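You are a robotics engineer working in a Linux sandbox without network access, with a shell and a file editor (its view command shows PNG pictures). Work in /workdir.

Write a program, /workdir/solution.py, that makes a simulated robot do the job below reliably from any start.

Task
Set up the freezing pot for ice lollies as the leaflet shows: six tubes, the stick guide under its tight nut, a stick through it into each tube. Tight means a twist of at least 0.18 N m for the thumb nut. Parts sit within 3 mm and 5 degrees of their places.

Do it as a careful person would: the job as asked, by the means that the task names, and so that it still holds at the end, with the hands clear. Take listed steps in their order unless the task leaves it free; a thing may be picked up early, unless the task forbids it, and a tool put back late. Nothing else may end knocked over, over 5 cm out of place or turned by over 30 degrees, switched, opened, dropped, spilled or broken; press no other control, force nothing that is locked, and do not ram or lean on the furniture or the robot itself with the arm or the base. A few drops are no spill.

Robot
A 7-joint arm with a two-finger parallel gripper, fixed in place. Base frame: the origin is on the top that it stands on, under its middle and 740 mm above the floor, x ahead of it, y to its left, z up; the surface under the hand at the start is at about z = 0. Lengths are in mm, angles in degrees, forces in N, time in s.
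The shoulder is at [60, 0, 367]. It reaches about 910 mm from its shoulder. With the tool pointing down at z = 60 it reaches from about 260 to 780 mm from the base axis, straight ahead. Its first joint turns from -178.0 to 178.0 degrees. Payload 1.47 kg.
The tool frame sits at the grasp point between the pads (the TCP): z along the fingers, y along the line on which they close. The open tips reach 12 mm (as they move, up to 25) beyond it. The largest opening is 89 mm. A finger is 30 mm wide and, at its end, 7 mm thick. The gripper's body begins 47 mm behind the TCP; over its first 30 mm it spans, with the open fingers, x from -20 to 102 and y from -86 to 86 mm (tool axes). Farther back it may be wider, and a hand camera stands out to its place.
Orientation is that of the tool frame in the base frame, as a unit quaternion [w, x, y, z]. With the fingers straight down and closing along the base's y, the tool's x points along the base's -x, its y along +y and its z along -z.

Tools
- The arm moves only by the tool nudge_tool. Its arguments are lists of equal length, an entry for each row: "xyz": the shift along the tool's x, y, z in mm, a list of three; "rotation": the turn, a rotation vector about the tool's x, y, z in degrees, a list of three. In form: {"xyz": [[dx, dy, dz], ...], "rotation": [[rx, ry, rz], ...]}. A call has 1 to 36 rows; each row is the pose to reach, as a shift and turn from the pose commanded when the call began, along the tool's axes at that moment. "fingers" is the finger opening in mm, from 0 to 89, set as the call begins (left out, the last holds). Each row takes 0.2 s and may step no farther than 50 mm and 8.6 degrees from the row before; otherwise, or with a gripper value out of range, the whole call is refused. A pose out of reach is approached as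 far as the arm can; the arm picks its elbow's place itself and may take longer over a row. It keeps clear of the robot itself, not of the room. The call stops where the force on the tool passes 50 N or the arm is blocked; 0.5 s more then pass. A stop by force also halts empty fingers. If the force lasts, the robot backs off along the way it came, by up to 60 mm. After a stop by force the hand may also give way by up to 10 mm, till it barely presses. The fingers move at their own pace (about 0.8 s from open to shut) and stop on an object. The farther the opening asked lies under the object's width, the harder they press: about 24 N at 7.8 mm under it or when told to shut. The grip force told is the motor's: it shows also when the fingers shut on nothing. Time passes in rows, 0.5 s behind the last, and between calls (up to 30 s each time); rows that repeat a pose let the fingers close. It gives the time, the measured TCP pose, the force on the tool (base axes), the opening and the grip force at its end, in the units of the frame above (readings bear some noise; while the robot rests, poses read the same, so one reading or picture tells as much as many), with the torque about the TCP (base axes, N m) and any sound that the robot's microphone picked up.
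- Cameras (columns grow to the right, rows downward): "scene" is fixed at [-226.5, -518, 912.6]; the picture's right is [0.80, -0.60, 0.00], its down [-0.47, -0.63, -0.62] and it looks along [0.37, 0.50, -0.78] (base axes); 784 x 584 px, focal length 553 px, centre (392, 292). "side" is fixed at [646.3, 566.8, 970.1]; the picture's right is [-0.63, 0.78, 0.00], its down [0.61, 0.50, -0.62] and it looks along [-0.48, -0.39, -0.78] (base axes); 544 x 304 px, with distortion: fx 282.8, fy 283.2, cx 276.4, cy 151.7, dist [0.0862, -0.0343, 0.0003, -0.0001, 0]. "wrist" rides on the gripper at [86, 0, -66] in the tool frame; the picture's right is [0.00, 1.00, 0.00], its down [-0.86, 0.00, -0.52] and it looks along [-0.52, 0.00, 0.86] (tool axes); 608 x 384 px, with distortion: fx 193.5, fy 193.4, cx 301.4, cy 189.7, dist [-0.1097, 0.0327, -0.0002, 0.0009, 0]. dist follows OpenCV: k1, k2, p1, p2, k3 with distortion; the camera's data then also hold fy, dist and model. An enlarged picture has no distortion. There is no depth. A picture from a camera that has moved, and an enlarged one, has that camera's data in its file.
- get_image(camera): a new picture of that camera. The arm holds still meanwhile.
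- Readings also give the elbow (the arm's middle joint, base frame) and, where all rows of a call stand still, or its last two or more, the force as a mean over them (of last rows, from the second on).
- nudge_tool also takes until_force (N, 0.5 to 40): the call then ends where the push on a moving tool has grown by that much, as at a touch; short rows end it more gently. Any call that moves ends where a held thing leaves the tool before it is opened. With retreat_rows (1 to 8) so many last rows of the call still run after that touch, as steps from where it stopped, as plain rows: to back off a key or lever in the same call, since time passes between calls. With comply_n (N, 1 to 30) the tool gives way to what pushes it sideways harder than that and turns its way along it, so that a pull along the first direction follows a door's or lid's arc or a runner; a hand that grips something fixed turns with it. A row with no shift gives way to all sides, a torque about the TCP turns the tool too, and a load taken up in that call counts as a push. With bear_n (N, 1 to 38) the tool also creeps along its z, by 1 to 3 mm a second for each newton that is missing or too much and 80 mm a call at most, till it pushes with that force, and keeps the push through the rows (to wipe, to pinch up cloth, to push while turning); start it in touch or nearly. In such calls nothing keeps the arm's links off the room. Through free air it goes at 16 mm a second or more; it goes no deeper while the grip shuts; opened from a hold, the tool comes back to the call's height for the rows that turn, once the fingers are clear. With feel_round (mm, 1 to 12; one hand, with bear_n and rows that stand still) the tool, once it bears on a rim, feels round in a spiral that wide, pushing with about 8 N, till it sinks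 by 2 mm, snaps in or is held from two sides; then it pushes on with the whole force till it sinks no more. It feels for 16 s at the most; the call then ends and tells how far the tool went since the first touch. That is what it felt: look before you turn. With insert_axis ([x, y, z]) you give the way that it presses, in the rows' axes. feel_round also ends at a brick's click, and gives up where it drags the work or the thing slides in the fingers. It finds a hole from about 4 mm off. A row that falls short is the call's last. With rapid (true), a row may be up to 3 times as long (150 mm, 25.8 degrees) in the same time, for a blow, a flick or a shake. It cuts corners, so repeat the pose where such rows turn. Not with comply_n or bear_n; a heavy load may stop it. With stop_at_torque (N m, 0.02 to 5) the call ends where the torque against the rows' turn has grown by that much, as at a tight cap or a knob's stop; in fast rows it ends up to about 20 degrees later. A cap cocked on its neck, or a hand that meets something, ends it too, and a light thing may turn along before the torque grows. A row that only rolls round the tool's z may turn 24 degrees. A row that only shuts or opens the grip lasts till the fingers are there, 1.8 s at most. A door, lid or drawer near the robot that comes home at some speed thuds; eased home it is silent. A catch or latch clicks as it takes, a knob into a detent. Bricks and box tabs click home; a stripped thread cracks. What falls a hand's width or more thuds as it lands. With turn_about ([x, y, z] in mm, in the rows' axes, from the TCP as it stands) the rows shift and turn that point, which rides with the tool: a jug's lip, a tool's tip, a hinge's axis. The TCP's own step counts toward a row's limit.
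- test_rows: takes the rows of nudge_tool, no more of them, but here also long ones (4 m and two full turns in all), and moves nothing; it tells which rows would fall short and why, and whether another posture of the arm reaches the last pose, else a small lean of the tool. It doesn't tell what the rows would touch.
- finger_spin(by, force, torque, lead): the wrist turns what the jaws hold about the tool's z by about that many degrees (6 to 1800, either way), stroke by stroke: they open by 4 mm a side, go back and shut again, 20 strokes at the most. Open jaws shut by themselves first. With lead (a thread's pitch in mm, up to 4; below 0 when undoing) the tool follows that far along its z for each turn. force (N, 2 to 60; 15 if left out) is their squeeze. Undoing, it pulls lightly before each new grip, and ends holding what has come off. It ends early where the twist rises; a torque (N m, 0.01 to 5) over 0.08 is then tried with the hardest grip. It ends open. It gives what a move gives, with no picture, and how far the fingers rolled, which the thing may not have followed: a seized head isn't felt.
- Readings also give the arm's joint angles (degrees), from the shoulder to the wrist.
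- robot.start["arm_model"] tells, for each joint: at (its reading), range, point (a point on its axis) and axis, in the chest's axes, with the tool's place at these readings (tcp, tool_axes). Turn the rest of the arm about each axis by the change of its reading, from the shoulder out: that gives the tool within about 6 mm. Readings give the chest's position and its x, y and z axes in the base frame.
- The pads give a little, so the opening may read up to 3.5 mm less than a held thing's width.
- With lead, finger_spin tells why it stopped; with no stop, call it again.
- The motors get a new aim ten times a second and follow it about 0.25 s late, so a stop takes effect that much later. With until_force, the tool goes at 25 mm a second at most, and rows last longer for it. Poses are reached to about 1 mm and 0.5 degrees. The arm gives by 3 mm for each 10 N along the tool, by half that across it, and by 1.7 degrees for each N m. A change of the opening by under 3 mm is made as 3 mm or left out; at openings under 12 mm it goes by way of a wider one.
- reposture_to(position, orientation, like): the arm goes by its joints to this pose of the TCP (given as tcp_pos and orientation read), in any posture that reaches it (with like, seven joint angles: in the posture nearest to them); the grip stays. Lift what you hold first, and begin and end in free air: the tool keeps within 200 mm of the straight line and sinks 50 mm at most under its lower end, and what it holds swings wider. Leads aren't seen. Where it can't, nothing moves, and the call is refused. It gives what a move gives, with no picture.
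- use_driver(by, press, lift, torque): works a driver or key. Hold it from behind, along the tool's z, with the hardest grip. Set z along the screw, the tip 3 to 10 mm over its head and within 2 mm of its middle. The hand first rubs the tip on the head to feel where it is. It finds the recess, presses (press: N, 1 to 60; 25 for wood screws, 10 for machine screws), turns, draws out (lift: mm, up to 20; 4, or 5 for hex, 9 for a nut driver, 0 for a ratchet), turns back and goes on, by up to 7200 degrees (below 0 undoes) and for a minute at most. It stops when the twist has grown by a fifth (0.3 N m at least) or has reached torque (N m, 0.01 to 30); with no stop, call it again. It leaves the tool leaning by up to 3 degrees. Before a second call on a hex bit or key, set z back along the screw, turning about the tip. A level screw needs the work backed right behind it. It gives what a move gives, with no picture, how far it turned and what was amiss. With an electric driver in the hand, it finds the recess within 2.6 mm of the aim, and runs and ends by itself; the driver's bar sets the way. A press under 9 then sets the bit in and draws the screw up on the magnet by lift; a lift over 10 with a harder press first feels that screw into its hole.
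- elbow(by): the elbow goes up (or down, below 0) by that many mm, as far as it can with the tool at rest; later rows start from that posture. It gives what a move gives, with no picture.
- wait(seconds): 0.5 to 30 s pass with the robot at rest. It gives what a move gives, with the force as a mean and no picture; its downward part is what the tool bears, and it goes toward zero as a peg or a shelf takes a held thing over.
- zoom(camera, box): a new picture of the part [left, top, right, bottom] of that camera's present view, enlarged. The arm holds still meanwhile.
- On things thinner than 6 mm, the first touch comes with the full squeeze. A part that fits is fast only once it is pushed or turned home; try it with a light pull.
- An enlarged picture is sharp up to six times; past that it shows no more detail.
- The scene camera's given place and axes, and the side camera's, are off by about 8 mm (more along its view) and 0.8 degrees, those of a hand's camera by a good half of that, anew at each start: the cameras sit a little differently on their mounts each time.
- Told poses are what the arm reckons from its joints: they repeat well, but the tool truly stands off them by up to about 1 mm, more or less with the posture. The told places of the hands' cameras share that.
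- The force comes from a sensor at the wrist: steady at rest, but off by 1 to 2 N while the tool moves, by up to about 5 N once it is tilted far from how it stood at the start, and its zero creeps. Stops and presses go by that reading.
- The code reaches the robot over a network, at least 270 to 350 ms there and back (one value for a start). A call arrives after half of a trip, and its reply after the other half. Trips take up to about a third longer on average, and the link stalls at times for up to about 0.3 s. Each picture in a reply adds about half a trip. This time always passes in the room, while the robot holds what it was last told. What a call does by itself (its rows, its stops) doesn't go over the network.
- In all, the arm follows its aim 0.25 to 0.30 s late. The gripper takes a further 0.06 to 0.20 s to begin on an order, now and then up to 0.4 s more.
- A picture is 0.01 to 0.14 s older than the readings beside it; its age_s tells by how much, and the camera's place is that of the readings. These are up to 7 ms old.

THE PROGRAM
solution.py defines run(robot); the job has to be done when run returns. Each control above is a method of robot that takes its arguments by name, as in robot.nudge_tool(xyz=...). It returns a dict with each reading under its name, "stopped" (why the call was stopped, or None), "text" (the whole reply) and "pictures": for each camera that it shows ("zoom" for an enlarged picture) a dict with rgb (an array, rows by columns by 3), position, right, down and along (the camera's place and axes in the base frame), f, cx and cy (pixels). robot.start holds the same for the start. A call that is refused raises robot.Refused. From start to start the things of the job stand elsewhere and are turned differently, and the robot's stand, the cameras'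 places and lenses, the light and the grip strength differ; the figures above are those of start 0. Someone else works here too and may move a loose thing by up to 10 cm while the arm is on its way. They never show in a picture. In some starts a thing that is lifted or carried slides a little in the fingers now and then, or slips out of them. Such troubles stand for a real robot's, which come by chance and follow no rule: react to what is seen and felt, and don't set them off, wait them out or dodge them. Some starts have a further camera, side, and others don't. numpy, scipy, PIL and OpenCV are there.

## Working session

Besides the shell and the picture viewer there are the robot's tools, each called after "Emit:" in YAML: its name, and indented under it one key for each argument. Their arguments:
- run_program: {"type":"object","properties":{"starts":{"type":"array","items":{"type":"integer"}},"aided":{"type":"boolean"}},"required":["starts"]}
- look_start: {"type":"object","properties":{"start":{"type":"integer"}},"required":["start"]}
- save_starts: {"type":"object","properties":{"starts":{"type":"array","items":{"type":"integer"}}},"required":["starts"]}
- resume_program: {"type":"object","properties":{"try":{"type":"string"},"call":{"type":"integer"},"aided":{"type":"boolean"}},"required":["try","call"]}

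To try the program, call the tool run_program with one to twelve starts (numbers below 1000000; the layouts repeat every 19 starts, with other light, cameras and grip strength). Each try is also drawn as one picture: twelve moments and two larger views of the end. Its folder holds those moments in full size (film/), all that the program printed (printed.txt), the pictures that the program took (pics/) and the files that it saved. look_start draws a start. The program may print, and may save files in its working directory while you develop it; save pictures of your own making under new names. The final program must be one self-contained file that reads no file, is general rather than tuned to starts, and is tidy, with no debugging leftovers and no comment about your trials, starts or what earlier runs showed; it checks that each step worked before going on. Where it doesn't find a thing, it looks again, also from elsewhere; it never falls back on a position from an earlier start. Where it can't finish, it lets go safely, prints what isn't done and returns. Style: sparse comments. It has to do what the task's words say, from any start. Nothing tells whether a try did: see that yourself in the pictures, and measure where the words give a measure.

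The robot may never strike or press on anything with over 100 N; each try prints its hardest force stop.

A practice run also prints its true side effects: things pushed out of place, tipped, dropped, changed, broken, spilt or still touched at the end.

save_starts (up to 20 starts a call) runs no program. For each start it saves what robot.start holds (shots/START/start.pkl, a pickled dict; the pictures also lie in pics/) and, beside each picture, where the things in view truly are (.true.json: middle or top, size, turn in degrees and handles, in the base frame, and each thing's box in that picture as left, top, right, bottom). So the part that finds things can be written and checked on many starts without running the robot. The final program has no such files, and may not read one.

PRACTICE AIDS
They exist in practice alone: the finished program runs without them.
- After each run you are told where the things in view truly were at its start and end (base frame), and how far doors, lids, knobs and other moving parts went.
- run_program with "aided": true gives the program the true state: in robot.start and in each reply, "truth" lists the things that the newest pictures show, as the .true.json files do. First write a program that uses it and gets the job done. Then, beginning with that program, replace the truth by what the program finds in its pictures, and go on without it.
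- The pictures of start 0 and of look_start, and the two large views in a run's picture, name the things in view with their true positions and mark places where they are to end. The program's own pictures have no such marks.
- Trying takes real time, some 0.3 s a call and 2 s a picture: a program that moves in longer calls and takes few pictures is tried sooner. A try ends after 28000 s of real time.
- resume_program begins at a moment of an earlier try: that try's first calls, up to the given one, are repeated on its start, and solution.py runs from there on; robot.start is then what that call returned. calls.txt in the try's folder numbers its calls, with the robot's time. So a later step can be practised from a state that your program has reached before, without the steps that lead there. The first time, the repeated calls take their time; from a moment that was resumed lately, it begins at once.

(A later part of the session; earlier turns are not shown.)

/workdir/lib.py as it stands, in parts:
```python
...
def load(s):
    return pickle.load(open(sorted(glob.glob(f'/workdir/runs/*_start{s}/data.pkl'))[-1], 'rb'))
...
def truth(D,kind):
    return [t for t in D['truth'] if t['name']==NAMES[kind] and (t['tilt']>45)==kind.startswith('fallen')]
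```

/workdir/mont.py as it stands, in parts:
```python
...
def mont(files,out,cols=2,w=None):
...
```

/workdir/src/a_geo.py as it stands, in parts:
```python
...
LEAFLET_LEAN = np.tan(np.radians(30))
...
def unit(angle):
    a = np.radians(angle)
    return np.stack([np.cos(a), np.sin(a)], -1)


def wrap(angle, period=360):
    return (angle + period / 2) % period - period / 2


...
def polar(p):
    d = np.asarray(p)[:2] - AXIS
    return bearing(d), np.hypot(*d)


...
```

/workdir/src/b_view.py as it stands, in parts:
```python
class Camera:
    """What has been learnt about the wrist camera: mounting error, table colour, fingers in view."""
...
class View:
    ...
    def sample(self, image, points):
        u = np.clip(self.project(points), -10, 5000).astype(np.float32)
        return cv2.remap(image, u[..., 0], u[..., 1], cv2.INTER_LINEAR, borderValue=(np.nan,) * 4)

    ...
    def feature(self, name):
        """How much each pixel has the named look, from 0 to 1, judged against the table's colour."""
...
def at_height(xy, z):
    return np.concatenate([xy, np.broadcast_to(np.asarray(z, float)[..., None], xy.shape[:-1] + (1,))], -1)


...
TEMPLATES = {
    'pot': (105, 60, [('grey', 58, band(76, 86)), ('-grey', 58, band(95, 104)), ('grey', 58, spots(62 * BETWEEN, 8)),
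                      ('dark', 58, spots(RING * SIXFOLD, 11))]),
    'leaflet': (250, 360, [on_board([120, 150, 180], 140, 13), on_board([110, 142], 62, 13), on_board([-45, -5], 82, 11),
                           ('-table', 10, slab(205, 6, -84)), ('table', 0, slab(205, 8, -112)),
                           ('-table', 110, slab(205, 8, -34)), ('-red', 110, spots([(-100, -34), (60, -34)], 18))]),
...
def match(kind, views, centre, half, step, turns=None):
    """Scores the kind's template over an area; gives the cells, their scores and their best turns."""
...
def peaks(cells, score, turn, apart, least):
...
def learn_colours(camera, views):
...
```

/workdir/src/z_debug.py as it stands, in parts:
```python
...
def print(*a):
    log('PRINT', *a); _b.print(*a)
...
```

```bash
cd /workdir && cat src/c_fit.py src/d_arm.py
```

```text
# An outline is a list of (points, normals, channel): the channel rises along the normals.
REDNESS, YELLOWNESS, BRIGHTNESS = range(3)


def circle(centre, radius, count=24):
    normals = at_height(unit((np.arange(count) + .5) * 360 / count), 0)
    return centre + radius * normals, normals


def opening(centre, radius):
    return (*circle(np.asarray(centre, float), radius, 36), BRIGHTNESS)


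def silhouette(points, normals, height, eye, channel):
    """Edge of an upright prism against its background: the foot on the near side, else the top."""
    near = ((eye - points) * normals).sum(1) > 0
    return points + np.outer(~near, height * UP), -normals, channel


def tube_outline(eye):
    return [opening(76 * UP, 12)]


def nut_outline(eye):
    return [silhouette(*circle(0, 16.1, 60), 14, eye, YELLOWNESS)]


def guide_outline(eye):
    points, normals = [], []
    for along in at_height(SIXFOLD, 0):
        rim, outward = circle(RING * along, 9.5)
        keep = outward @ along > -.5
        points.append(rim[keep])
        normals.append(outward[keep])
        for side in np.cross(along, UP), np.cross(UP, along):
            points.append(np.outer(np.arange(28, 44, 4), along) + 6.5 * side)
            normals.append(np.tile(side, (4, 1)))
    return [silhouette(np.vstack(points), np.vstack(normals), 12, eye, REDNESS)]


def block_outline(eye):
    points, normals = [], []
    for normal, depth, length in zip(at_height(unit(np.arange(4) * 90), 0), (40, 65) * 2, (65, 40) * 2):
        spread = np.arange(6 - length, length - 5, 4)
        points.append(depth * normal + np.outer(spread, np.cross(UP, normal)))
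        normals.append(np.tile(normal, (len(spread), 1)))
    return [silhouette(np.vstack(points), np.vstack(normals), 38, eye, REDNESS)]


def pot_outline(eye, empty=range(6), filled=()):
    points, normals = circle(POT_TOP * UP, POT_RADIUS, 120)
    side_seen = ((eye - points) * normals).sum(1) > 0
    return ([(points, np.where(side_seen[:, None], -normals, normals), YELLOWNESS)]
            + [opening([*RING * SIXFOLD[k], POT_TOP], HOLE_RADIUS) for k in empty]
            + [opening([*RING * SIXFOLD[k], SEAT['tube'] + HEIGHT['tube']], 12) for k in filled])


def standing(xy, yaw, z=0):
    return np.r_[xy, z], Rotation.from_euler('z', yaw, degrees=True).as_matrix()


def find_edges(view, outline, origin, axes, reach):
    """Looks across a placed outline for its edges; gives them in the picture with a weight each."""
    eye = view.place()[0]
    across = np.arange(-reach, reach + .05, .1)
    own, found, normals, weights = [], [], [], []
    for points, outward, channel in outline((eye - origin) @ axes):
        own.append(points)
        points, outward = origin + points @ axes.T, outward @ axes.T
        image = view.rgb[..., 0] if channel == BRIGHTNESS else view.colour[..., channel]
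        profiles = view.sample(np.ascontiguousarray(image), points[:, None] + across[:, None] * outward[:, None])
        pixel = np.linalg.norm(points - eye, axis=1) / view.focal[0]
        slopes = ndimage.gaussian_filter1d(np.nan_to_num(profiles), max(1, 8 * pixel.mean()), order=1, mode='nearest')
        best = slopes.argmax(1)
        strength = slopes.max(1) * 10 * pixel / (1.5 if channel == BRIGHTNESS else .008)
        edge = points + across[best, None] * outward
        seen = view.project(edge)
        tangent = view.project(edge + np.cross(outward, axes[:, 2])) - seen
        normal = tangent[:, ::-1] * [1, -1] / np.linalg.norm(tangent, axis=1, keepdims=True).clip(1e-6)
        sharp = (strength > 1) & (best > 0) & (best < len(across) - 1)
        found.append(seen)
        normals.append(normal * pixel[:, None])
        weights.append(np.where(np.isfinite(profiles).all(1), sharp, np.nan))
    return [np.concatenate(part) for part in (own, found, normals, weights)]


def fit(views, outline, placing, start, stiffness, reaches=(4, 2, 1)):
    """Fits an outline's parameters to edges; also gives the share of the outline that was met."""
    x = start = np.array(start, float)
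    for reach in reaches:
        edges = [find_edges(view, outline, *placing(x), reach) for view in views]

        def misfit(x):
            origin, axes = placing(x)
            return np.concatenate([((view.project(origin + own @ axes.T) - seen) * normals).sum(1)[weights > 0]
                                   for view, (own, seen, normals, weights) in zip(views, edges)])

        x = x + least_squares(lambda d: np.r_[misfit(x + d), (x + d - start) * stiffness], np.zeros(len(x)),
                              loss='cauchy', f_scale=reach / 4, max_nfev=30).x
    weights = np.concatenate([e[3] for e in edges])
    return x, (abs(misfit(x)) < .6).sum() / max(np.isfinite(weights).sum(), .6 * len(weights))


def fit_standing(view, outline, xy, yaw, z=0, reaches=(4, 2, 1)):
    x, met = fit([view], outline, lambda x: standing(x[:2], x[2], z), [*xy, yaw], [0, 0, .02], reaches)
    return x[:2], x[2], met


@dataclass(eq=False)
class Thing:
    kind: str
    xy: np.ndarray
    yaw: float = 0.

    def point(self, x, y):
        return self.xy + x * unit(self.yaw) + y * unit(self.yaw + 90)


@dataclass
class Hold:
    """A part in the fingers: its foot in the tool frame, the tilt that sets it level, and its turn."""
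    kind: str
    foot: np.ndarray
    tilt: float
    turn: float = 0.

    def tool_pose(self, xy, z, yaw):
        q = pose(xy, z, yaw, self.tilt)
        return moved(q, -frame(q) @ self.foot)


# Solids are upright rounded boxes: x, y, half length, half width, corner radius, top.
SOLIDS = {
    'tube': [(0, 0, 0, 0, 14, 76)],
    'fallen tube': [(0, 0, 38, 14, 0, 28)],
    'nut': [(0, 0, 0, 0, 17, 14)],
    'guide': [(0, 0, 0, 0, 66, 12)],
    'stick': [(0, 0, 0, 0, 4, 128)],
    'tube block': [(0, 0, 85, 56, 0, 32)],
    'stick block': [(0, 0, 40, 65, 0, 38)],
    'pot': [(0, 0, 0, 0, POT_RADIUS, POT_TOP), (0, 0, 0, 0, 15, 86), (0, 0, 0, 0, 11, 98), (0, 0, 0, 0, 4, STUD_TOP)],
    'leaflet': [(0, (z * LEAFLET_LEAN - z / 7) / 2, 214, 101 - (z * LEAFLET_LEAN + z / 7) / 2, 0, z + 18) for z in range(0, 260, 18)],
    'stand': [(-25, 45, 165, 182, 0, 100), (60, 0, 0, 0, 55, 250)]}

LOADS = {
    'tube': [(0, 0, z, 15) for z in (14, 30, 46, 62)],
    'fallen tube': [(x, 0, 14, 14) for x in (-26, 0, 26)],
    'nut': [(*10 * d, 8, 8) for d in SIXFOLD],
    'guide': [(*r * d, 8, 8) for d in SIXFOLD for r in (20, 40, 60)],
    'stick': [(0, 0, z, 5) for z in range(5, 120, 10)]}


def solids(thing, shapes=None):
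    return [(*thing.point(x, y), thing.yaw, *rest) for x, y, *rest in shapes or SOLIDS[thing.kind]]


def clearance(spheres, boxes):
    d = spheres[:, None, :2] - boxes[:, :2]
    along, across = (abs((d * unit(boxes[:, 2] + turn)).sum(-1)) - boxes[:, 3 + i] for i, turn in enumerate((0, 90)))
    aside = np.hypot(along.clip(0), across.clip(0)) - boxes[:, 5]
    return (np.hypot(aside.clip(0), (spheres[:, None, 2] - boxes[:, 6]).clip(0)) - spheres[:, None, 3]).min()


def fingertips(width):
    """How far the fingertips stand beyond the TCP at this opening."""
    return np.sqrt(55 ** 2 - (width / 2 - 9) ** 2) - 29.1


def hand_spheres(width):
    """The fingers and the rest of the hand as spheres (x, y, z, radius) in the tool frame."""
    tip, half = fingertips(width), width / 2
    knuckle = 44 + .38 * width
    finger = [(x, half + 3.5, tip - back, 4) for x in (-12.5, 0, 12.5) for back in (4, 14, 25, 37)]
    finger += [(x, half + 8, tip - back, 7) for x in (-3, 3) for back in (14, 26, 38)]
    finger += [(0, half + 9 + f * (knuckle - half - 9), tip - 45 - 30 * f, 12 + 5 * f) for f in (0, .33, .66, 1)]
    body = [(0, y, z, r) for y in (-30, 0, 30) for z, r in ((-72, 27), (-100, 34), (-135, 42))]
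    body += [(-42, 0, z, 22) for z in (-96, -114)] + [(62, 0, -110, 17), (95, 0, -85, 27), (0, 0, -180, 45), (0, 0, -235, 55)]
    return np.array(finger + [(x, -y, z, r) for x, y, z, r in finger], float), np.array(body, float)


def chain(joints):
    """The tool's place and axes, the elbow and the wrist for these joint angles."""
    offsets = [(0, 0, 0), (0, 0, 0), (0, 0, 293), (52.5, 0, 0), (-77.5, 0, 342.5), (0, 0, 0), (-76, 0, 97)]
    turns = Rotation.from_rotvec(np.eye(3)[[2, 1, 2, 1, 2, 1, 2]] * np.array(joints)[:, None], degrees=True).as_matrix()
    points, axes = [np.r_[AXIS, SHOULDER_Z]], np.eye(3)
    for offset, turn in zip(offsets, turns):
        points.append(points[-1] + axes @ offset)
        axes = axes @ turn
    return points[-1] + 150 * axes[:, 2], axes * [-1, -1, 1], points[4], points[5]


def posture(q):
    """Joint angles that reach a pose with the elbow upright, or None."""
    axes = frame(q)
    z = axes[:, 2]
    flange = q[:3] - HAND_LENGTH * z - np.r_[AXIS, SHOULDER_Z]
    outward = np.r_[unit(bearing(flange)), 0]
    link = np.cross(z, np.cross(UP, outward))
    for _ in range(8):
        link /= np.linalg.norm(link)
        wrist = flange - WRIST_OFFSET * link
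        span = np.linalg.norm(wrist)
        if not 135 < span < 660:
            return None
        span = min(span, 648)
        lift = np.arccos((UPPER_ARM ** 2 + span ** 2 - FOREARM ** 2) / (2 * UPPER_ARM * span))
        bend = np.arccos((UPPER_ARM ** 2 + FOREARM ** 2 - span ** 2) / (2 * UPPER_ARM * FOREARM))
        shoulder = np.degrees(np.arctan2(np.hypot(*wrist[:2]), wrist[2]) - lift) - 10.16
        elbow = 202.91 - np.degrees(bend)
        forearm = Rotation.from_euler('ZY', [bearing(wrist), shoulder + elbow], degrees=True).as_matrix()
        aside = forearm[:, 2] - (forearm[:, 2] @ z) * z
        if np.linalg.norm(aside) > .02:
            link = aside * np.sign(aside @ link)
    link /= np.linalg.norm(link)
    last = np.array([-link, np.cross(link, z), z]).T
    between = forearm.T @ last
    joints = np.array([bearing(wrist), shoulder, 0, elbow, bearing([between[1, 1], -between[0, 1]]),
                       bearing([between[2, 2], -between[2, 0]]), bearing(last.T @ -axes[:, 0])])
    within = np.linalg.norm(wrist) < 644 and abs(shoulder) < 112 and elbow < 179 and abs(joints[4]) < 130
    if within and -90 < joints[5] < 170 and abs(joints[6]) < 165 and np.linalg.norm(chain(joints)[0] - q[:3]) < 4:
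        return joints
    return None


def room(joints, width, boxes, hold=None):
    """The least gaps to the solids: of the fingers with what they hold, and of the rest of the arm."""
    tcp, axes, elbow, wrist = chain(joints)
    fingers, body = hand_spheres(width)
    if hold:
        load = np.array(LOADS[hold.kind], float)
        load[:, :3] = hold.foot + load[:, :3] @ frame(pose((0, 0), 0, -hold.turn, hold.tilt))
        fingers = np.vstack([fingers, load])
    for spheres in fingers, body:
        spheres[:, :3] = tcp + spheres[:, :3] @ axes.T
    body = np.vstack([body, [(*wrist + f * (elbow - wrist), 55) for f in np.linspace(0, 1, 7)]])
    return clearance(fingers, boxes), min(clearance(body, boxes), (body[:, 2] - body[:, 3]).min())


class Arm:
    """Moves the tool; aim is the pose last commanded, at the one last measured."""

    def __init__(self, robot):
        self.robot = robot
        self.read(robot.start)
        self.aim = self.at

    def read(self, reply):
        self.reply = reply
        self.joints, self.width = np.array(reply['joint angles']), reply['opening']
        self.at = self.pose_of(reply['tcp_pos'], Rotation.from_quat(np.roll(reply['orientation'], -1)).as_matrix())
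        return reply['stopped']

    @staticmethod
    def pose_of(position, axes):
        return np.r_[position, Rotation.from_matrix(axes @ FLIP).as_euler('ZYX', degrees=True) * [1, -1, 1]]

    def rows(self, poses, **options):
        """Goes through the poses; tells why it stopped, if it did."""
        for i in range(0, len(poses), 36):
            part, axes = poses[i:i + 36], frame(self.aim)
            stopped = self.read(self.robot.nudge_tool(
                xyz=[((q[:3] - self.aim[:3]) @ axes).tolist() for q in part],
                rotation=[Rotation.from_matrix(axes.T @ frame(q)).as_rotvec(degrees=True).tolist() for q in part],
                **options))
            short = any(key.startswith('out of reach') for key in self.reply)
            self.aim = self.at if stopped or short else part[-1]
            if stopped:
                return stopped
        return None

    def line(self, q, step):
        change = np.r_[q[:3] - self.aim[:3], wrap(q[3:] - self.aim[3:])]
        count = int(max(np.linalg.norm(change[:3]) / step, np.linalg.norm(change[3:]) / 7)) + 1
        return [self.aim + change * (i + 1) / count for i in range(count)]

    def move(self, q, step=40, **options):
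        """A straight move that has to arrive."""
        stopped = self.rows(self.line(q, step), **options)
        if stopped or np.linalg.norm(self.at[:3] - q[:3]) > 5:
            raise Trouble(f'a move did not arrive ({stopped or "out of reach"})')

    def corrected(self, q):
        """The pose to command so as to be measured at q, given the present tracking error."""
        return q + np.r_[self.aim[:3] - self.at[:3], wrap(self.aim[3:] - self.at[3:])].clip(-2, 2)

    def feel(self, q, force=4, step=4):
        """A straight move that ends at a touch; tells whether it did."""
        stopped = self.rows(self.line(q, step), until_force=force)
        if stopped and 'as much as was asked' not in stopped:
            raise Trouble(stopped)
        return bool(stopped)

    def grip(self, width):
        self.rows([self.aim], fingers=width)

    def swing(self, joints):
        """Goes to a posture along the straight way between the joint angles."""
        start = self.joints
        legs = int(np.abs((joints - start) / [45, 50, 90, 70, 120, 70, 400]).max()) + 1
        for leg in range(1, legs + 1):
            like = start + (joints - start) * leg / legs
            position, axes = chain(like)[:2]
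            stopped = self.read(self.robot.reposture_to(
                position=position.tolist(), orientation=np.roll(Rotation.from_matrix(axes).as_quat(), 1).tolist(),
                like=like.tolist()))
            self.aim = self.at if stopped else self.pose_of(position, axes)
            if stopped:
                raise Trouble(stopped)
```

```bash
cd /workdir && cat src/e_job.py src/z_debug.py lib.py t1.py /tmp/collect.py; cat exp1.py
```

```text
class Worker:
    """Looks at the table and moves about over it without touching anything."""

    def __init__(self, robot):
        self.robot, self.arm, self.camera = robot, Arm(robot), Camera()
        picture, axes = robot.start['pictures']['wrist'], frame(self.arm.at)
        self.lens = ((picture['position'] - self.arm.at[:3]) @ axes,
                     np.array([picture[key] for key in ('right', 'down', 'along')]) @ axes)
        self.things, self.pot, self.hold = [], None, None
        self.tubes, self.sticks, self.guide_on, self.nut_on = set(), set(), False, False

    def boxes(self, without=None):
        boxes = solids(Thing('stand', np.zeros(2)))
        for thing in self.things:
            if thing is not without:
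                boxes += solids(thing)
        if self.pot:
            boxes += solids(self.pot, SOLIDS['pot'] + [(*RING * SIXFOLD[k], 0, 0, 14, 84) for k in self.tubes]
                            + [(*RING * SIXFOLD[k], 0, 0, 4, 132) for k in self.sticks]
                            + [(0, 0, 0, 0, 66, 98)] * self.guide_on + [(0, 0, 0, 0, 17, 112)] * self.nut_on)
        return np.array(boxes, float)

    def travel(self, q):
        """Goes to a pose in free air by the lowest way that is clear."""
        arm, goal, boxes = self.arm, posture(q), self.boxes()
        if goal is None:
            raise Trouble('a pose is out of reach')

        def gap(joints):
            return min(room(joints, arm.width, boxes, self.hold))

        def raised(q, z):
            azimuth, radius = polar(q)
            for r, tilt in (radius, q[4]), (np.clip(radius, 300, 600), q[4]), (np.clip(radius, 300, 600), 0):
                joints = posture(pose(AXIS + r * unit(azimuth), max(z, q[2]), q[3], tilt))
                if joints is not None:
                    return joints
            return posture(pose(AXIS + 450 * unit(azimuth), max(z, q[2]), azimuth))

        lowest = 150 + (self.hold.foot[2] if self.hold else 25)
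        if np.linalg.norm(q[:2] - arm.at[:2]) < 150:
            lowest = min(q[2], arm.at[2])
        need = min(20, gap(arm.joints) - 1, gap(goal) - 1)
        for z in np.arange(lowest, 480, 30):
            route = [arm.joints] + [raised(p, z) for p in (arm.at, q) if p[2] < z - 15] + [goal]
            if all(gap(a + (b - a) * f) > need for a, b in zip(route, route[1:]) for f in np.linspace(0, 1, 16)):
                for joints in route[1:]:
                    arm.swing(joints)
                return
        raise Trouble('no clear way')

    def picture(self):
        return View(self.robot.get_image(camera='wrist')['pictures']['wrist'], self.camera, self.arm.width > 85)

    def zoom(self, points):
        """An enlarged picture that takes in these points."""
        axes = frame(self.arm.at)
        lens = View({**self.robot.start['pictures']['wrist'], 'position': self.arm.at[:3] + axes @ self.lens[0],
                     **dict(zip(('right', 'down', 'along'), self.lens[1] @ axes.T))}, self.camera)
        pixels, size = lens.project(points), np.array(lens.rgb.shape[1::-1])
        low, high = (pixels.min(0) - 6).clip(0, size - 40), (pixels.max(0) + 6).clip(40, size)
        box = [int(v) for v in (*low, *np.maximum(high, low + 30))]
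        return View(self.robot.zoom(camera='wrist', box=box)['pictures']['zoom'], self.camera)

    def zoom_on(self, xy, radius, *heights):
        return self.zoom(np.vstack([circle(np.r_[xy, z], radius)[0] for z in heights]))

    def overview(self):
        """Wide pictures of the whole table, taken from above everything on it."""
        arm = self.arm
        arm.move(moved(arm.aim, UP * max(0, 350 - arm.aim[2])), fingers=89)
        azimuths = np.array([-72, -24, 24, 72]) * (1 if polar(arm.at)[0] < 0 else -1)
        views = []
        for radius, tilt, order in (470, 42, 1), (350, 12, -1):
            for azimuth in azimuths[::order]:
                arm.swing(posture(pose(AXIS + radius * unit(azimuth), 350, azimuth, tilt)))
                views.append(self.picture())
        return views

    def calibrate(self):
        """Finds how the camera really sits on the hand from several views of the empty pot."""
        views, azimuth = [], polar(self.pot.xy)[0]
        for turn, z, back in (-110, 310, 100), (-70, 190, 50), (0, 310, 40), (70, 190, 90), (110, 310, 30):
            xy = self.pot.xy - back * unit(azimuth + turn)
            for q in pose(xy, z, azimuth + turn), pose(xy, 310, azimuth + turn):
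                joints = posture(q)
                if joints is not None and min(room(joints, 89, self.boxes())) > 20:
                    self.travel(q)
                    views.append(self.zoom_on(self.pot.xy, POT_RADIUS + 20, POT_TOP))
                    break
        return views


import pickle as _pickle, builtins as _b, traceback as _tb
_log = open('log.txt', 'a')
def log(*a):
    _b.print(*a, file=_log, flush=True)
def print(*a):
    log('PRINT', *a); _b.print(*a)
np.set_printoptions(suppress=True, precision=2, linewidth=200)
class Spy:
    def __init__(s, robot):
        s.robot, s.start, s.Refused, s.pics, s.n, s.truth, s.last = robot, robot.start, robot.Refused, [], 0, {}, robot.start
        s.seen(robot.start)
    def seen(s, r):
        for t in r.get('truth', []): s.truth.setdefault((t['name'], tuple(t['centre'])), t)
    def __getattr__(s, name):
        def call(**kw):
            s.n += 1
            who = '<'.join(f.name for f in _tb.extract_stack()[-2:-7:-1] if f.name not in ('rows', 'run', '_run', '<module>'))
            r = getattr(s.robot, name)(**kw)
            if name in ('get_image', 'zoom'):
                s.seen(r)
                s.pics.append(dict(tag=who, call=s.n, pic=list(r['pictures'].values())[0], truth=r.get('truth'), tcp=s.last['tcp_pos'], ori=s.last['orientation'], w=s.last['opening']))
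                log(f'#{s.n} pic{len(s.pics) - 1} {who}')
            elif 'tcp_pos' in r:
                s.last = r
                q = Arm.pose_of(r['tcp_pos'], Rotation.from_quat(np.roll(r['orientation'], -1)).as_matrix())
                extra = [(k, str(r[k])[:90]) for k in r if k not in ('time_s', 'tcp_pos', 'orientation', 'contact_force', 'wrist_torque', 'opening', 'gripper_force', 'joint angles', 'elbow', 'chest position', 'chest axes', 'text', 'stopped', 'pictures', 'truth', 'mean force') and not k.startswith(('joints allow', 'stopped'))]
                log(f"#{s.n} {r['time_s']:.0f}s {who} {q.round(1).tolist()} F{r['contact_force']} T{r['wrist_torque'][2]} w{r['opening']} {np.round(r['joint angles']).astype(int).tolist()} {(r['stopped'] or '')[:60]} {extra or ''}".replace(', ', ','))
            return r
        return call
_run = run
def run(robot):
    spy = Spy(robot)
    try:
        _run(spy)
    finally:
        _pickle.dump(dict(log=spy.pics, truth=list(spy.truth.values())), open('data.pkl', 'wb'))
import glob,pickle,json,time,sys
exec(''.join(open(f).read() for f in sorted(glob.glob('/workdir/src/[a-y]_*.py'))))
from mont import mont
np.set_printoptions(suppress=True,precision=2,linewidth=200)
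def load(s):
    return pickle.load(open(sorted(glob.glob(f'/workdir/runs/*_start{s}/data.pkl'))[-1], 'rb'))
NAMES={'pot':'freezing pot','leaflet':'leaflet','tube':'lolly tube','fallen tube':'lolly tube','guide':'stick guide','nut':'thumb nut','tube block':'tube block','stick block':'stick block'}
def truth(D,kind):
    return [t for t in D['truth'] if t['name']==NAMES[kind] and (t['tilt']>45)==kind.startswith('fallen')]
from lib import *
cal=pickle.load(open('cal.pkl','rb'))
for s in [0,2,19,20,21,22,23,25,27,28]:
    D=load(s); cam=Camera(); vs=[View(l['pic'],cam,True) for l in D['log'] if l['tag'] in('outer','inner')]
    learn_colours(cam,vs); print('--',s,cam.table)
    for kind,step in (('pot',4),('leaflet',10),('guide',4),('tube block',6),('stick block',6),('tube',3),('nut',3),('fallen tube',4)):
        if kind=='guide': cam.mount=cal[s][6:]
        t0=time.time(); p=peaks(*match(kind,vs,(400,0),(520,860),step),TEMPLATES[kind][0],.02); T=truth(D,kind)
        out=[]
        for sc,xy,yaw in p[:len(T)+2]:
            d=[np.hypot(*(xy-t['centre'][:2])) for t in T]
            if d and min(d)<20: t=T[int(np.argmin(d))]; out.append(f"{sc:.2f}[{min(d):.0f}"+(f",{wrap(yaw-t['yaw'],TEMPLATES[kind][1]):.0f}]" if TEMPLATES[kind][1] else ']'))
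            else: out.append(f"X{sc:.2f}{xy.astype(int).tolist()}")
        print(f'{kind:12s}{len(T)} {time.time()-t0:.1f}s',' '.join(out))
        if kind=='leaflet':
            _,xy,yaw=p[0]
            cs=np.array([[*(xy+a*unit(yaw)+b*unit(yaw+90)),z] for a in(-215,215) for b,z in((-98,0),(55,268),(97,0))])
            for v in vs: v.hide(cs)


def run(robot):
    w = Worker(robot)
    w.overview()
    T = list(robot.truth.values())
    kinds = {'leaflet': 'leaflet', 'lolly tube': 'tube', 'thumb nut': 'nut', 'stick guide': 'guide', 'tube block': 'tube block', 'stick block': 'stick block'}
    w.things = [Thing(kinds[t['name']], np.array(t['centre'][:2]), t['yaw']) for t in T if t['name'] in kinds]
    p = [t for t in T if t['name'] == 'freezing pot'][-1]
    w.pot = Thing('pot', np.array(p['centre'][:2]), p['yaw'])
    w.calibrate()
import numpy as np, cv2, pickle, json
from scipy.spatial.transform import Rotation as Rot
import functools
print = functools.partial(print, file=open('log.txt', 'a'), flush=True)
AXIS = np.array([60., 0.])
FLIP = np.diag([1., -1., -1.])

def frame(q):
    return Rot.from_euler('z', q[3], degrees=True).as_matrix() @ FLIP @ Rot.from_euler('YX', q[4:6], degrees=True).as_matrix()

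def qmat(q):
    return Rot.from_quat([q[1], q[2], q[3], q[0]]).as_matrix()

def wrap(a, period=360):
    return (a + period / 2) % period - period / 2

def polar(p):
    d = np.asarray(p)[:2] - AXIS
    return np.degrees(np.arctan2(d[1], d[0])), np.hypot(*d)

def unit(a):
    return np.array([np.cos(np.radians(a)), np.sin(np.radians(a))])

def P(x, y, z, yaw, tilt=0, roll=0):
    return np.array([x, y, z, yaw, tilt, roll], float)

def PP(az, r, z, dyaw=0, tilt=0):
    return P(*(AXIS + r * unit(az)), z, az + dyaw, tilt)

class Arm:
    def __init__(s, robot):
        s.r = robot
        s.q = P(0, 0, 0, -180 * np.sign(robot.start['joint angles'][6]))
        s.note(robot.start)
    def note(s, L):
        s.last = L
        s.R = qmat(L['orientation'])
        a = Rot.from_matrix(FLIP @ s.R).as_euler('ZYX', degrees=True)
        s.q = P(*L['tcp_pos'], s.q[3] + wrap(-a[0] - s.q[3]), a[1], a[2])
    def run(s, poses, **kw):
        for i in range(0, len(poses), 36):
            part = poses[i:i + 36]
            L = s.r.nudge_tool(xyz=[(s.R.T @ (q[:3] - s.q[:3])).tolist() for q in part],
                               rotation=[Rot.from_matrix(s.R.T @ frame(q)).as_rotvec(degrees=True).tolist() for q in part], **kw)
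            s.q = part[-1].copy(); s.note(L)
            print('go', part[-1].round(1).tolist(), 'err', (s.q - part[-1]).round(1).tolist(), 'F', L['contact_force'], 'T', L['wrist_torque'], 'w', L['opening'], L['gripper_force'], L['stopped'], np.round(L['joint angles']).astype(int).tolist(), [(k, L[k]) for k in L if k not in ('time_s','tcp_pos','orientation','contact_force','wrist_torque','opening','gripper_force','joint angles','elbow','chest position','chest axes','text','stopped','pictures','truth') and not k.startswith(('joints allow', 'stopped'))])
            if L['stopped']: break
        return L
    def line(s, a, b, step=45, arc=False):
        if arc:
            (a0, r0), (a1, r1) = polar(a), polar(b)
            d = np.sqrt((np.radians(a1 - a0) * max(r0, r1)) ** 2 + (r1 - r0) ** 2 + (a[2] - b[2]) ** 2)
        else: d = np.linalg.norm(a[:3] - b[:3])
        n = max(1, int(np.ceil(max(d / step, np.linalg.norm(a[3:] - b[3:]) / 8))))
        out = [a + (b - a) * (i + 1) / n for i in range(n)]
        if arc:
            for i, q in enumerate(out):
                f = (i + 1) / n; q[:2] = AXIS + (r0 + (r1 - r0) * f) * unit(a0 + (a1 - a0) * f)
        return out
    def go(s, q, step=45, hold=0, arc=False, **kw):
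        return s.run(s.line(s.q, q, step, arc) + [q] * hold, **kw)
    def over(s, q, z=330, **kw):
        a = s.q.copy(); a[2] = max(z, a[2]); b = q.copy(); b[2] = max(z, b[2])
        return s.run(s.line(s.q, a) + s.line(a, b, arc=True) + s.line(b, q), **kw)

def proj(c, P):
    d = np.array(P, float) - c['position']
    x, y = d @ c['right'] / (d @ c['along']), d @ c['down'] / (d @ c['along'])
    if 'dist' in c:
        k = c['dist']; r2 = x*x + y*y; g = 1 + k[0]*r2 + k[1]*r2*r2
        x, y = x*g, y*g
    return np.stack([c['cx'] + c['f']*x, c['cy'] + c['f']*y], -1)

def posture(q):
    R = frame(q); z = R[:, 2]
    wrist = q[:3] - 247 * z - [*AXIS, 367]
    az = polar(q[:3] - 247 * z)[0]
    n = np.r_[unit(az), 0.]
    for _ in range(12):
        n = n - (n @ z) * z; n /= np.linalg.norm(n)
        w = wrist - 76 * n
        az = np.degrees(np.arctan2(w[1], w[0])); d = np.linalg.norm(w)
        if not 140 < d < 644: return None
        q2 = np.degrees(np.arctan2(np.hypot(*w[:2]), w[2]) - np.arccos((297.7 ** 2 + d * d - 351.2 ** 2) / (2 * 297.7 * d))) - 10.16
        q4 = 202.91 - np.degrees(np.arccos((297.7 ** 2 + 351.2 ** 2 - d * d) / (2 * 297.7 * 351.2)))
        F = Rot.from_euler('ZY', [az, q2 + q4], degrees=True).as_matrix()
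        m = F[:, 2] - (F[:, 2] @ z) * z
        if np.linalg.norm(m) > .05: n = m * np.sign(m @ n)
    E = F.T @ R @ np.diag([-1, -1, 1])
    q5, q6, q7 = Rot.from_matrix(E).as_euler('ZYZ', degrees=True)
    if abs(q5) > 90: q5, q6, q7 = wrap(q5 + 180), -q6, wrap(q7 + 180)
    return np.array([az, q2, 0, q4, q5, q6, q7])

def quat(q):
    x, y, z, w = Rot.from_matrix(frame(q)).as_quat()
    return [w, x, y, z]

def swing(s, q):
    j = posture(q)
    t = s.last['time_s']
    L = s.r.reposture_to(position=q[:3].tolist(), orientation=quat(q), like=j.tolist())
    s.q = q.copy(); s.note(L)
    print('swing', q.round(1).tolist(), 'err', (s.q - q).round(1).tolist(), j.round().tolist(), L['joint angles'], L['stopped'], round(L['time_s'] - t, 1))
    return L
Arm.swing = swing

def run(robot):
    a = Arm(robot)
    log = []
    T = {}
    def truth(r):
        for t in r.get('truth', []): T[(t['name'], tuple(t['centre']))] = t
    truth(robot.start)
    def shot(tag, box=None):
        r = robot.get_image(camera='wrist') if box is None else robot.zoom(camera='wrist', box=box)
        log.append(dict(tag=tag, pic=list(r['pictures'].values())[0], tcp=a.last['tcp_pos'], ori=a.last['orientation'], w=a.last['opening'], truth=r.get('truth')))
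        print(tag, [(t['name'], t['centre'], t['yaw'], t['tilt']) for t in r['truth'] if np.hypot(*(np.array(t['centre'][:2]) - a.q[:2])) < 15])
        return r
    def get(n): return [t for t in T.values() if t['name'] == n]
    q = a.q.copy(); q[2] = 380
    a.go(q)
    az = polar(a.q)[0]; sg = 1 if az > 0 else -1
    a.swing(PP(az, 430, 380))
    for az in (55 * sg, 0, -55 * sg):
        a.swing(PP(az, 450, 340, 0, 25)); truth(shot('outer'))
    pot = get('freezing pot')[0]; pc = np.array(pot['centre'][:2]); paz = polar(pc)[0]
    def grip(w):
        a.run([a.q.copy()] * 1, fingers=w)
    def up(q, z):
        q = q.copy(); q[2] = z; return q
    box = [230, 130, 380, 290]
    a.swing(PP(0, 350, 340))
    try:
        for k, t in enumerate(get('lolly tube')):
            c = t['centre']; q = P(c[0], c[1], 85, polar(c)[0] + 90)
            if k < 3: a.swing(up(q, 230))
            else: a.over(up(q, 230), z=230)
            a.go(q, fingers=50)
            grip(0)
            a.go(up(q, 220))
            h = pc + 56 * unit(pot['yaw'] + 60 * k)
            if k < 3: a.swing(P(*h, 220, paz + 60))
            else:
                a.over(P(*h, 220, paz + 60), z=220); L = robot.elbow(by=200); a.note(L); print(L['text'])
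            a.go(P(*h, 160, paz + 60))
            a.go(P(*h, 85, paz + 60), step=5, until_force=4)
            grip(36)
            a.go(P(*h, 200, paz + 60))
        t = get('stick guide')[0]; c = t['centre']
        yaw = polar(c)[0] + 90; yaw += wrap(t['yaw'] - yaw, 60)
        a.swing(P(c[0], c[1], 230, yaw))
        a.go(P(c[0], c[1], 19, yaw), fingers=89)
        grip(0)
        a.go(P(c[0], c[1], 200, yaw))
        yaw = paz + 60; yaw += wrap(pot['yaw'] - yaw, 60)
        a.swing(P(*pc, 200, yaw))
        a.go(P(*pc, 145, yaw))
        a.go(P(*pc, 100, yaw), step=2, until_force=4)
        grip(89)
        a.go(P(*pc, 200, yaw))
        c = get('thumb nut')[0]['centre']; yaw = polar(c)[0] + 90
        a.swing(P(c[0], c[1], 200, yaw))
        a.go(P(c[0], c[1], 27.5, yaw), fingers=50)
        grip(0)
        a.go(P(c[0], c[1], 200, yaw))
        y0 = paz + 100
        a.swing(P(*pc, 200, y0))
        a.go(P(*pc, 150, y0))
        a.go(P(*pc, 125, y0), step=1.5, until_force=3)
        shot('nut_touch_z', box)
        def rel(dz, turns, **kw):
            L = robot.nudge_tool(xyz=[[0, 0, dz * (i + 1) / len(turns)] for i in range(len(turns))], rotation=[[0, 0, t] for t in turns], **kw)
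            a.note(L)
            print('rel', turns[-1], a.q.round(1).tolist(), L['contact_force'], L['wrist_torque'], L['opening'], L['stopped'])
            return L
        for i in range(24):
            L = rel(1.25 * 160 / 360, list(range(10, 161, 10)), stop_at_torque=.1)
            if L['stopped']: break
            rel(0, [0], fingers=42)
            rel(0, list(range(-20, -161, -20)))
            rel(0, [0], fingers=0)
        for i in range(16):
            L = rel(0, [2, 2, 2])
            shot('tight', box)
            if abs(L['wrist_torque'][2]) > .45: break
        grip(45)
        shot('tight', box)
        a.go(up(a.q, 220))
        for k, t in enumerate(get('bamboo stick')):
            c = t['centre']; yaw = polar(c)[0] + 90
            a.swing(P(c[0], c[1], 270, yaw))
            a.go(P(c[0], c[1], 175, yaw), fingers=24)
            if k < 2: shot('stick_z', [200, 110, 400, 290])
            a.go(P(c[0], c[1], 135, yaw))
            grip(0)
            a.go(P(c[0], c[1], 275, yaw), step=20)
            if k < 2: shot('stick_in'); shot('stick_in_z', box)
            h = pc + 56 * unit(pot['yaw'] + 60 * k)
            a.swing(P(*h, 275, paz + 60))
            a.go(P(*h, 240, paz + 60))
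            if k < 2: shot('stick_over'); shot('stick_over_z', box)
            a.go(P(*h, 126, paz + 60), step=4, until_force=3)
            grip(18)
            a.go(P(*h, 240, paz + 60))
        shot('end'); shot('end_z', [180, 60, 430, 260])
    finally:
        pickle.dump(dict(log=log, truth=list(T.values())), open('data.pkl', 'wb'))
```

View /workdir/start0/pics/000_scene.png

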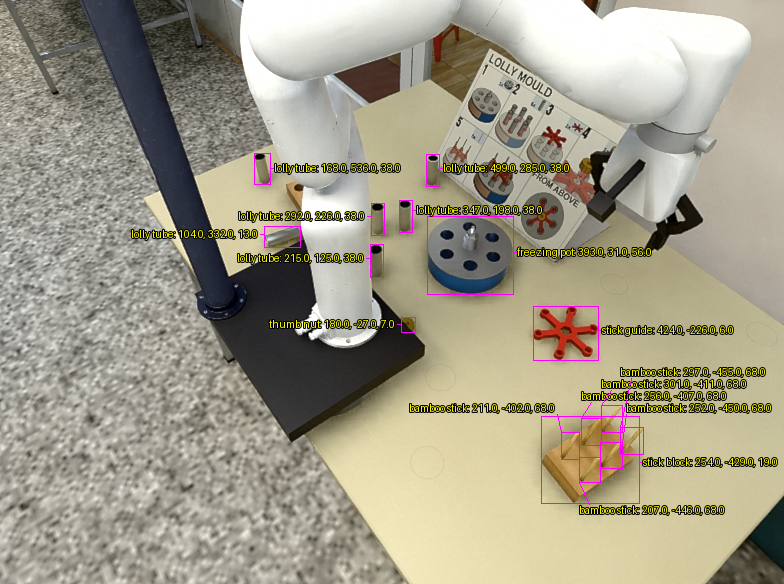

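```bash
cd /workdir && cat mont.py show.py && ls runs | tr '\n' ' ' && cat > t1.py <<'EOF'
from lib import *
starts=eval(sys.argv[1]); kinds=sys.argv[2].split(',') if len(sys.argv)>2 else None
for s in starts:
    D=load(s); cam=Camera(); vs=[View(l['pic'],cam,True) for l in D['log'] if l['tag'].startswith('picture<overview')][:8]
    learn_colours(cam,vs); print('--',s,cam.table)
    for kind,step in (('pot',4),('leaflet',10),('guide',4),('tube block',6),('stick block',6),('tube',3),('nut',3),('fallen tube',4)):
        if kinds and kind not in kinds: continue
        t0=time.time(); p=peaks(*match(kind,vs,(420,0),(560,860),step),TEMPLATES[kind][0],.02); T=truth(D,kind)
        out=[]
        for sc,xy,yaw in p[:len(T)+2]:
            d=[np.hypot(*(xy-t['centre'][:2])) for t in T]
            if d and min(d)<25: t=T[int(np.argmin(d))]; out.append(f"{sc:.2f}[{min(d):.0f}"+(f",{wrap(yaw-t['yaw'],TEMPLATES[kind][1]):.0f}]" if TEMPLATES[kind][1] else ']'))
            else: out.append(f"X{sc:.2f}{xy.astype(int).tolist()}")
        print(f'{kind:12s}{len(T)} {time.time()-t0:.1f}s',' '.join(out))
EOF
python t1.py 'range(38,48)' leaflet; python show.py runs/013_start40 'range(8)' /tmp/a.png
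```

```text
import sys,cv2,numpy as np
def mont(files,out,cols=2,w=None):
    ims=[cv2.imread(f) if isinstance(f,str) else f for f in files]
    H=max(i.shape[0] for i in ims);W=max(i.shape[1] for i in ims)
    rows=(len(ims)+cols-1)//cols
    M=np.zeros((rows*H,cols*W,3),np.uint8)
    for k,(i,f) in enumerate(zip(ims,files)):
        y,x=k//cols*H,k%cols*W
        M[y:y+i.shape[0],x:x+i.shape[1]]=i
        if isinstance(f,str): cv2.putText(M,f.split('/')[-1][:-4],(x+5,y+18),0,.55,(255,0,255),2)
    if w: M=cv2.resize(M,None,fx=w/M.shape[1],fy=w/M.shape[1],interpolation=cv2.INTER_AREA)
    cv2.imwrite(out,M)
if __name__=='__main__':
    mont(sys.argv[3:],sys.argv[1],int(sys.argv[2]))
import sys,pickle,cv2
from mont import mont
d=pickle.load(open(sys.argv[1]+'/data.pkl','rb'))['log']
idx=eval(sys.argv[2])
ims=[]
for i in idx:
    if i>=len(d): break
    im=d[i]['pic']['rgb'][...,::-1].copy(); cv2.putText(im,f"{i} {d[i]['tag']}",(5,18),0,.55,(255,0,255),2); ims.append(im)
mont(ims,sys.argv[3] if len(sys.argv)>3 else '/tmp/a.png',3)
002_start3 003_start3 004_start3 006_start3 007_start3 008_start0 008_start2 009_start19 009_start20 009_start21 009_start22 009_start23 009_start24 009_start25 009_start26 009_start27 009_start28 010_start18 011_start18 012_start18 013_start38 013_start39 013_start40 013_start41 013_start42 013_start43 013_start44 013_start45 013_start46 013_start47 -- 38 [0.08 0.24 5.2 ]
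leaflet     1 1.8s 0.15[4,3]
-- 39 [0.08 0.21 5.4 ]
leaflet     1 1.9s 
-- 40 [0.06 0.25 5.2 ]
leaflet     0 1.8s X0.03[920, 20]
-- 41 [0.1  0.19 5.2 ]
leaflet     1 1.8s 0.15[6,2]
-- 42 [0.08 0.19 5.16]
leaflet     1 1.8s 0.07[9,-2]
-- 43 [0.09 0.23 5.19]
leaflet     1 1.8s 0.05[7,3]
-- 44 [0.05 0.13 5.47]
leaflet     1 1.9s 
-- 45 [0.07 0.16 5.15]
leaflet     1 1.9s 0.09[6,-3]
-- 46 [0.11 0.22 5.22]
leaflet     1 1.8s 0.11[5,1]
-- 47 [0.06 0.16 5.21]
leaflet     1 1.9s 0.14[3,-0]
```

View /tmp/a.png

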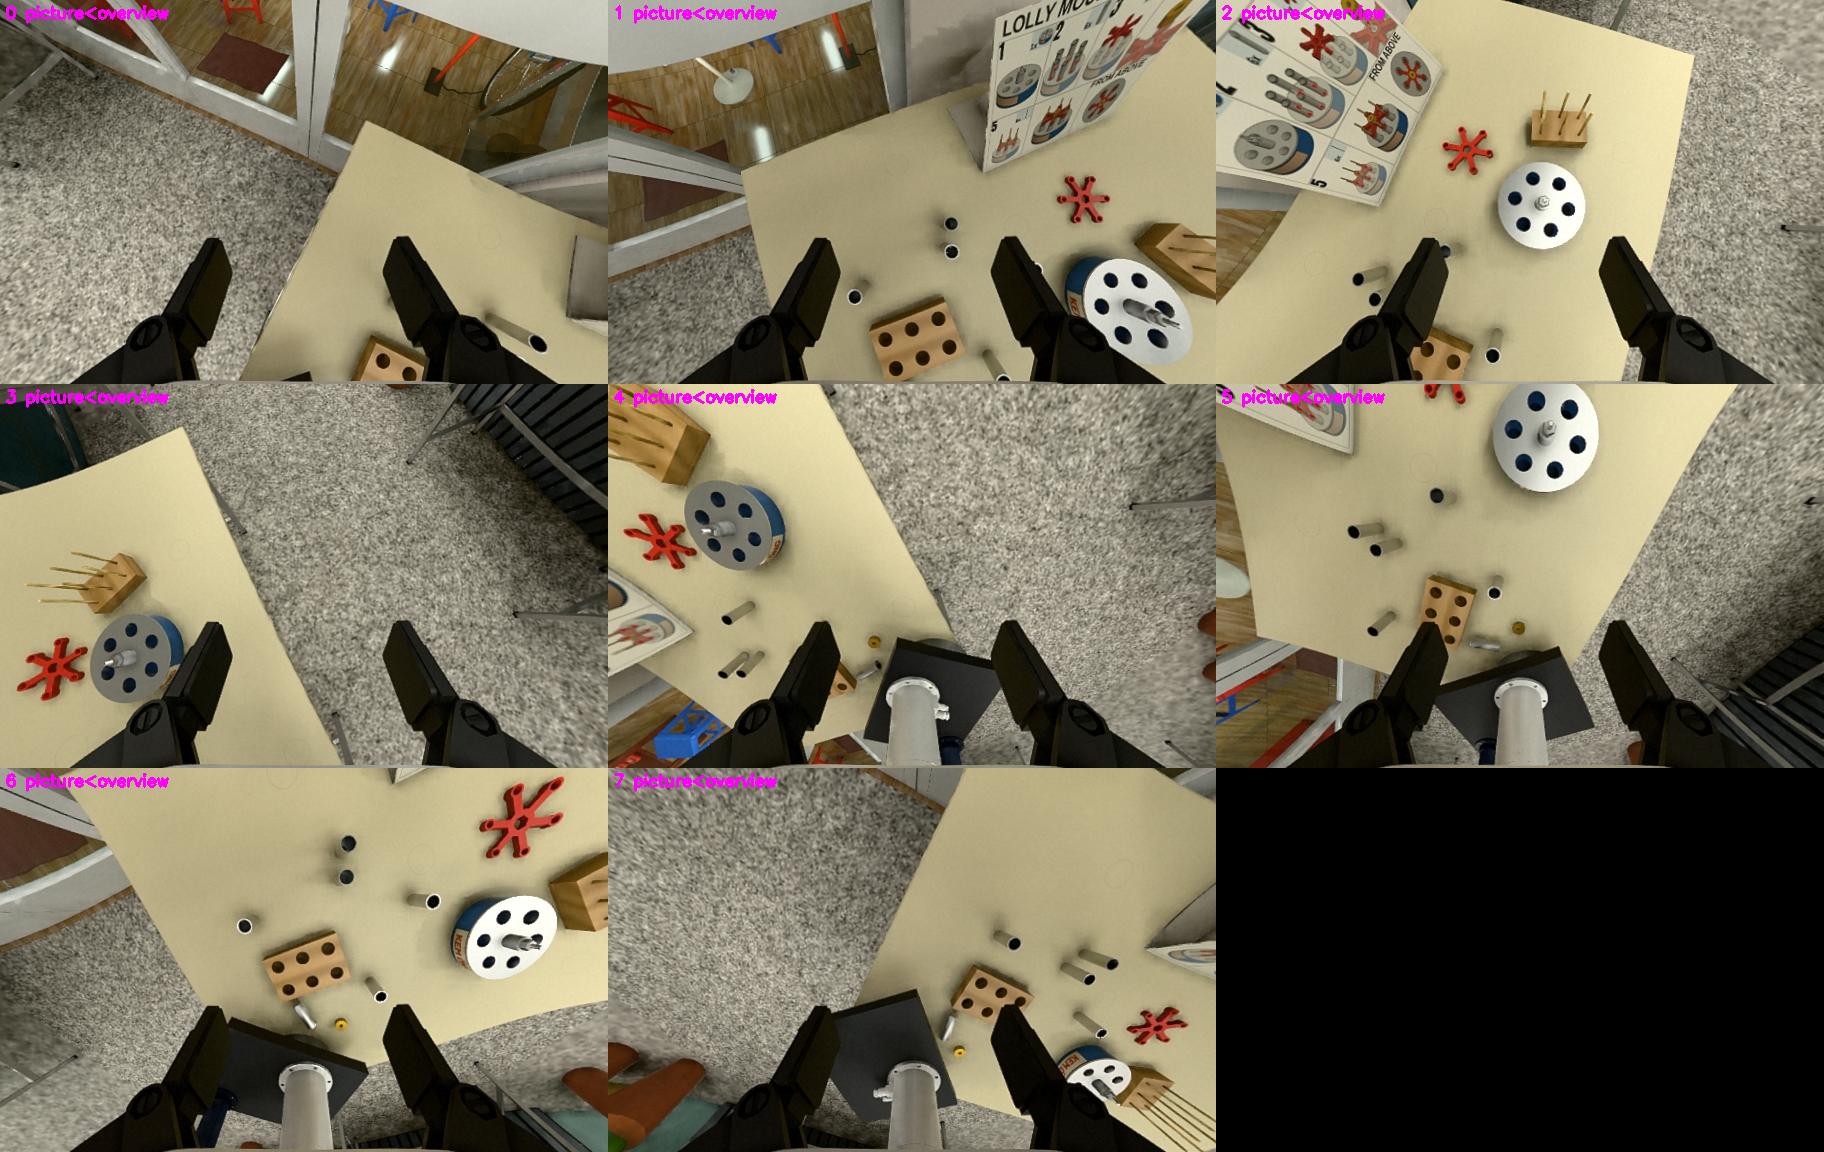

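```bash
cd /workdir && cat > t4.py <<'EOF'
from lib import *
ims=[]
for s in [38,39,42,44,46]:
    D=load(s); cam=Camera(); vs=[View(l['pic'],cam,True) for l in D['log'] if l['tag'].startswith('picture<overview')][:8]
    learn_colours(cam,vs)
    t=truth(D,'leaflet')[0]; xy=np.array(t['centre'][:2]); yaw=t['yaw']; print(s,xy,yaw,polar(xy))
    a,z=np.meshgrid(np.arange(-240,240,1.5),np.arange(290,-20,-1.5))
    P=at_height(xy+a[...,None]*unit(yaw)+(z*LEAFLET_LEAN-98)[...,None]*unit(yaw+90),z)
    R=[v.sample(v.rgb,P) for v in vs]
    order=np.argsort([-np.isfinite(r).mean() for r in R])[:3]
    for i in order: ims.append(np.nan_to_num(R[i])[...,::-1].astype(np.uint8))
    for name in 'red','table':
        m=np.nanmean([v.sample(v.feature(name),P) for v in vs],0)
        ims.append(cv2.cvtColor((np.nan_to_num(m,nan=.3)*255).astype(np.uint8),cv2.COLOR_GRAY2BGR))
mont(ims,'/tmp/a.png',5)
EOF
python t4.py 2>&1 | grep -v Warn
```

```text
  m=np.nanmean([v.sample(v.feature(name),P) for v in vs],0)
38 [642. 126.] -90.0 (np.float64(12.215719134130856), np.float64(595.4829972383762))
39 [ 245. -328.] 141.0 (np.float64(-60.57594151991819), np.float64(376.575357664306))
42 [616. 217.] -79.0 (np.float64(21.320093476142436), np.float64(596.8458762528229))
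44 [ -25. -387.] 97.0 (np.float64(-102.38764675315025), np.float64(396.2246837338633))
46 [648. 165.] -88.0 (np.float64(15.67477007500956), np.float64(610.7118796945086))
```

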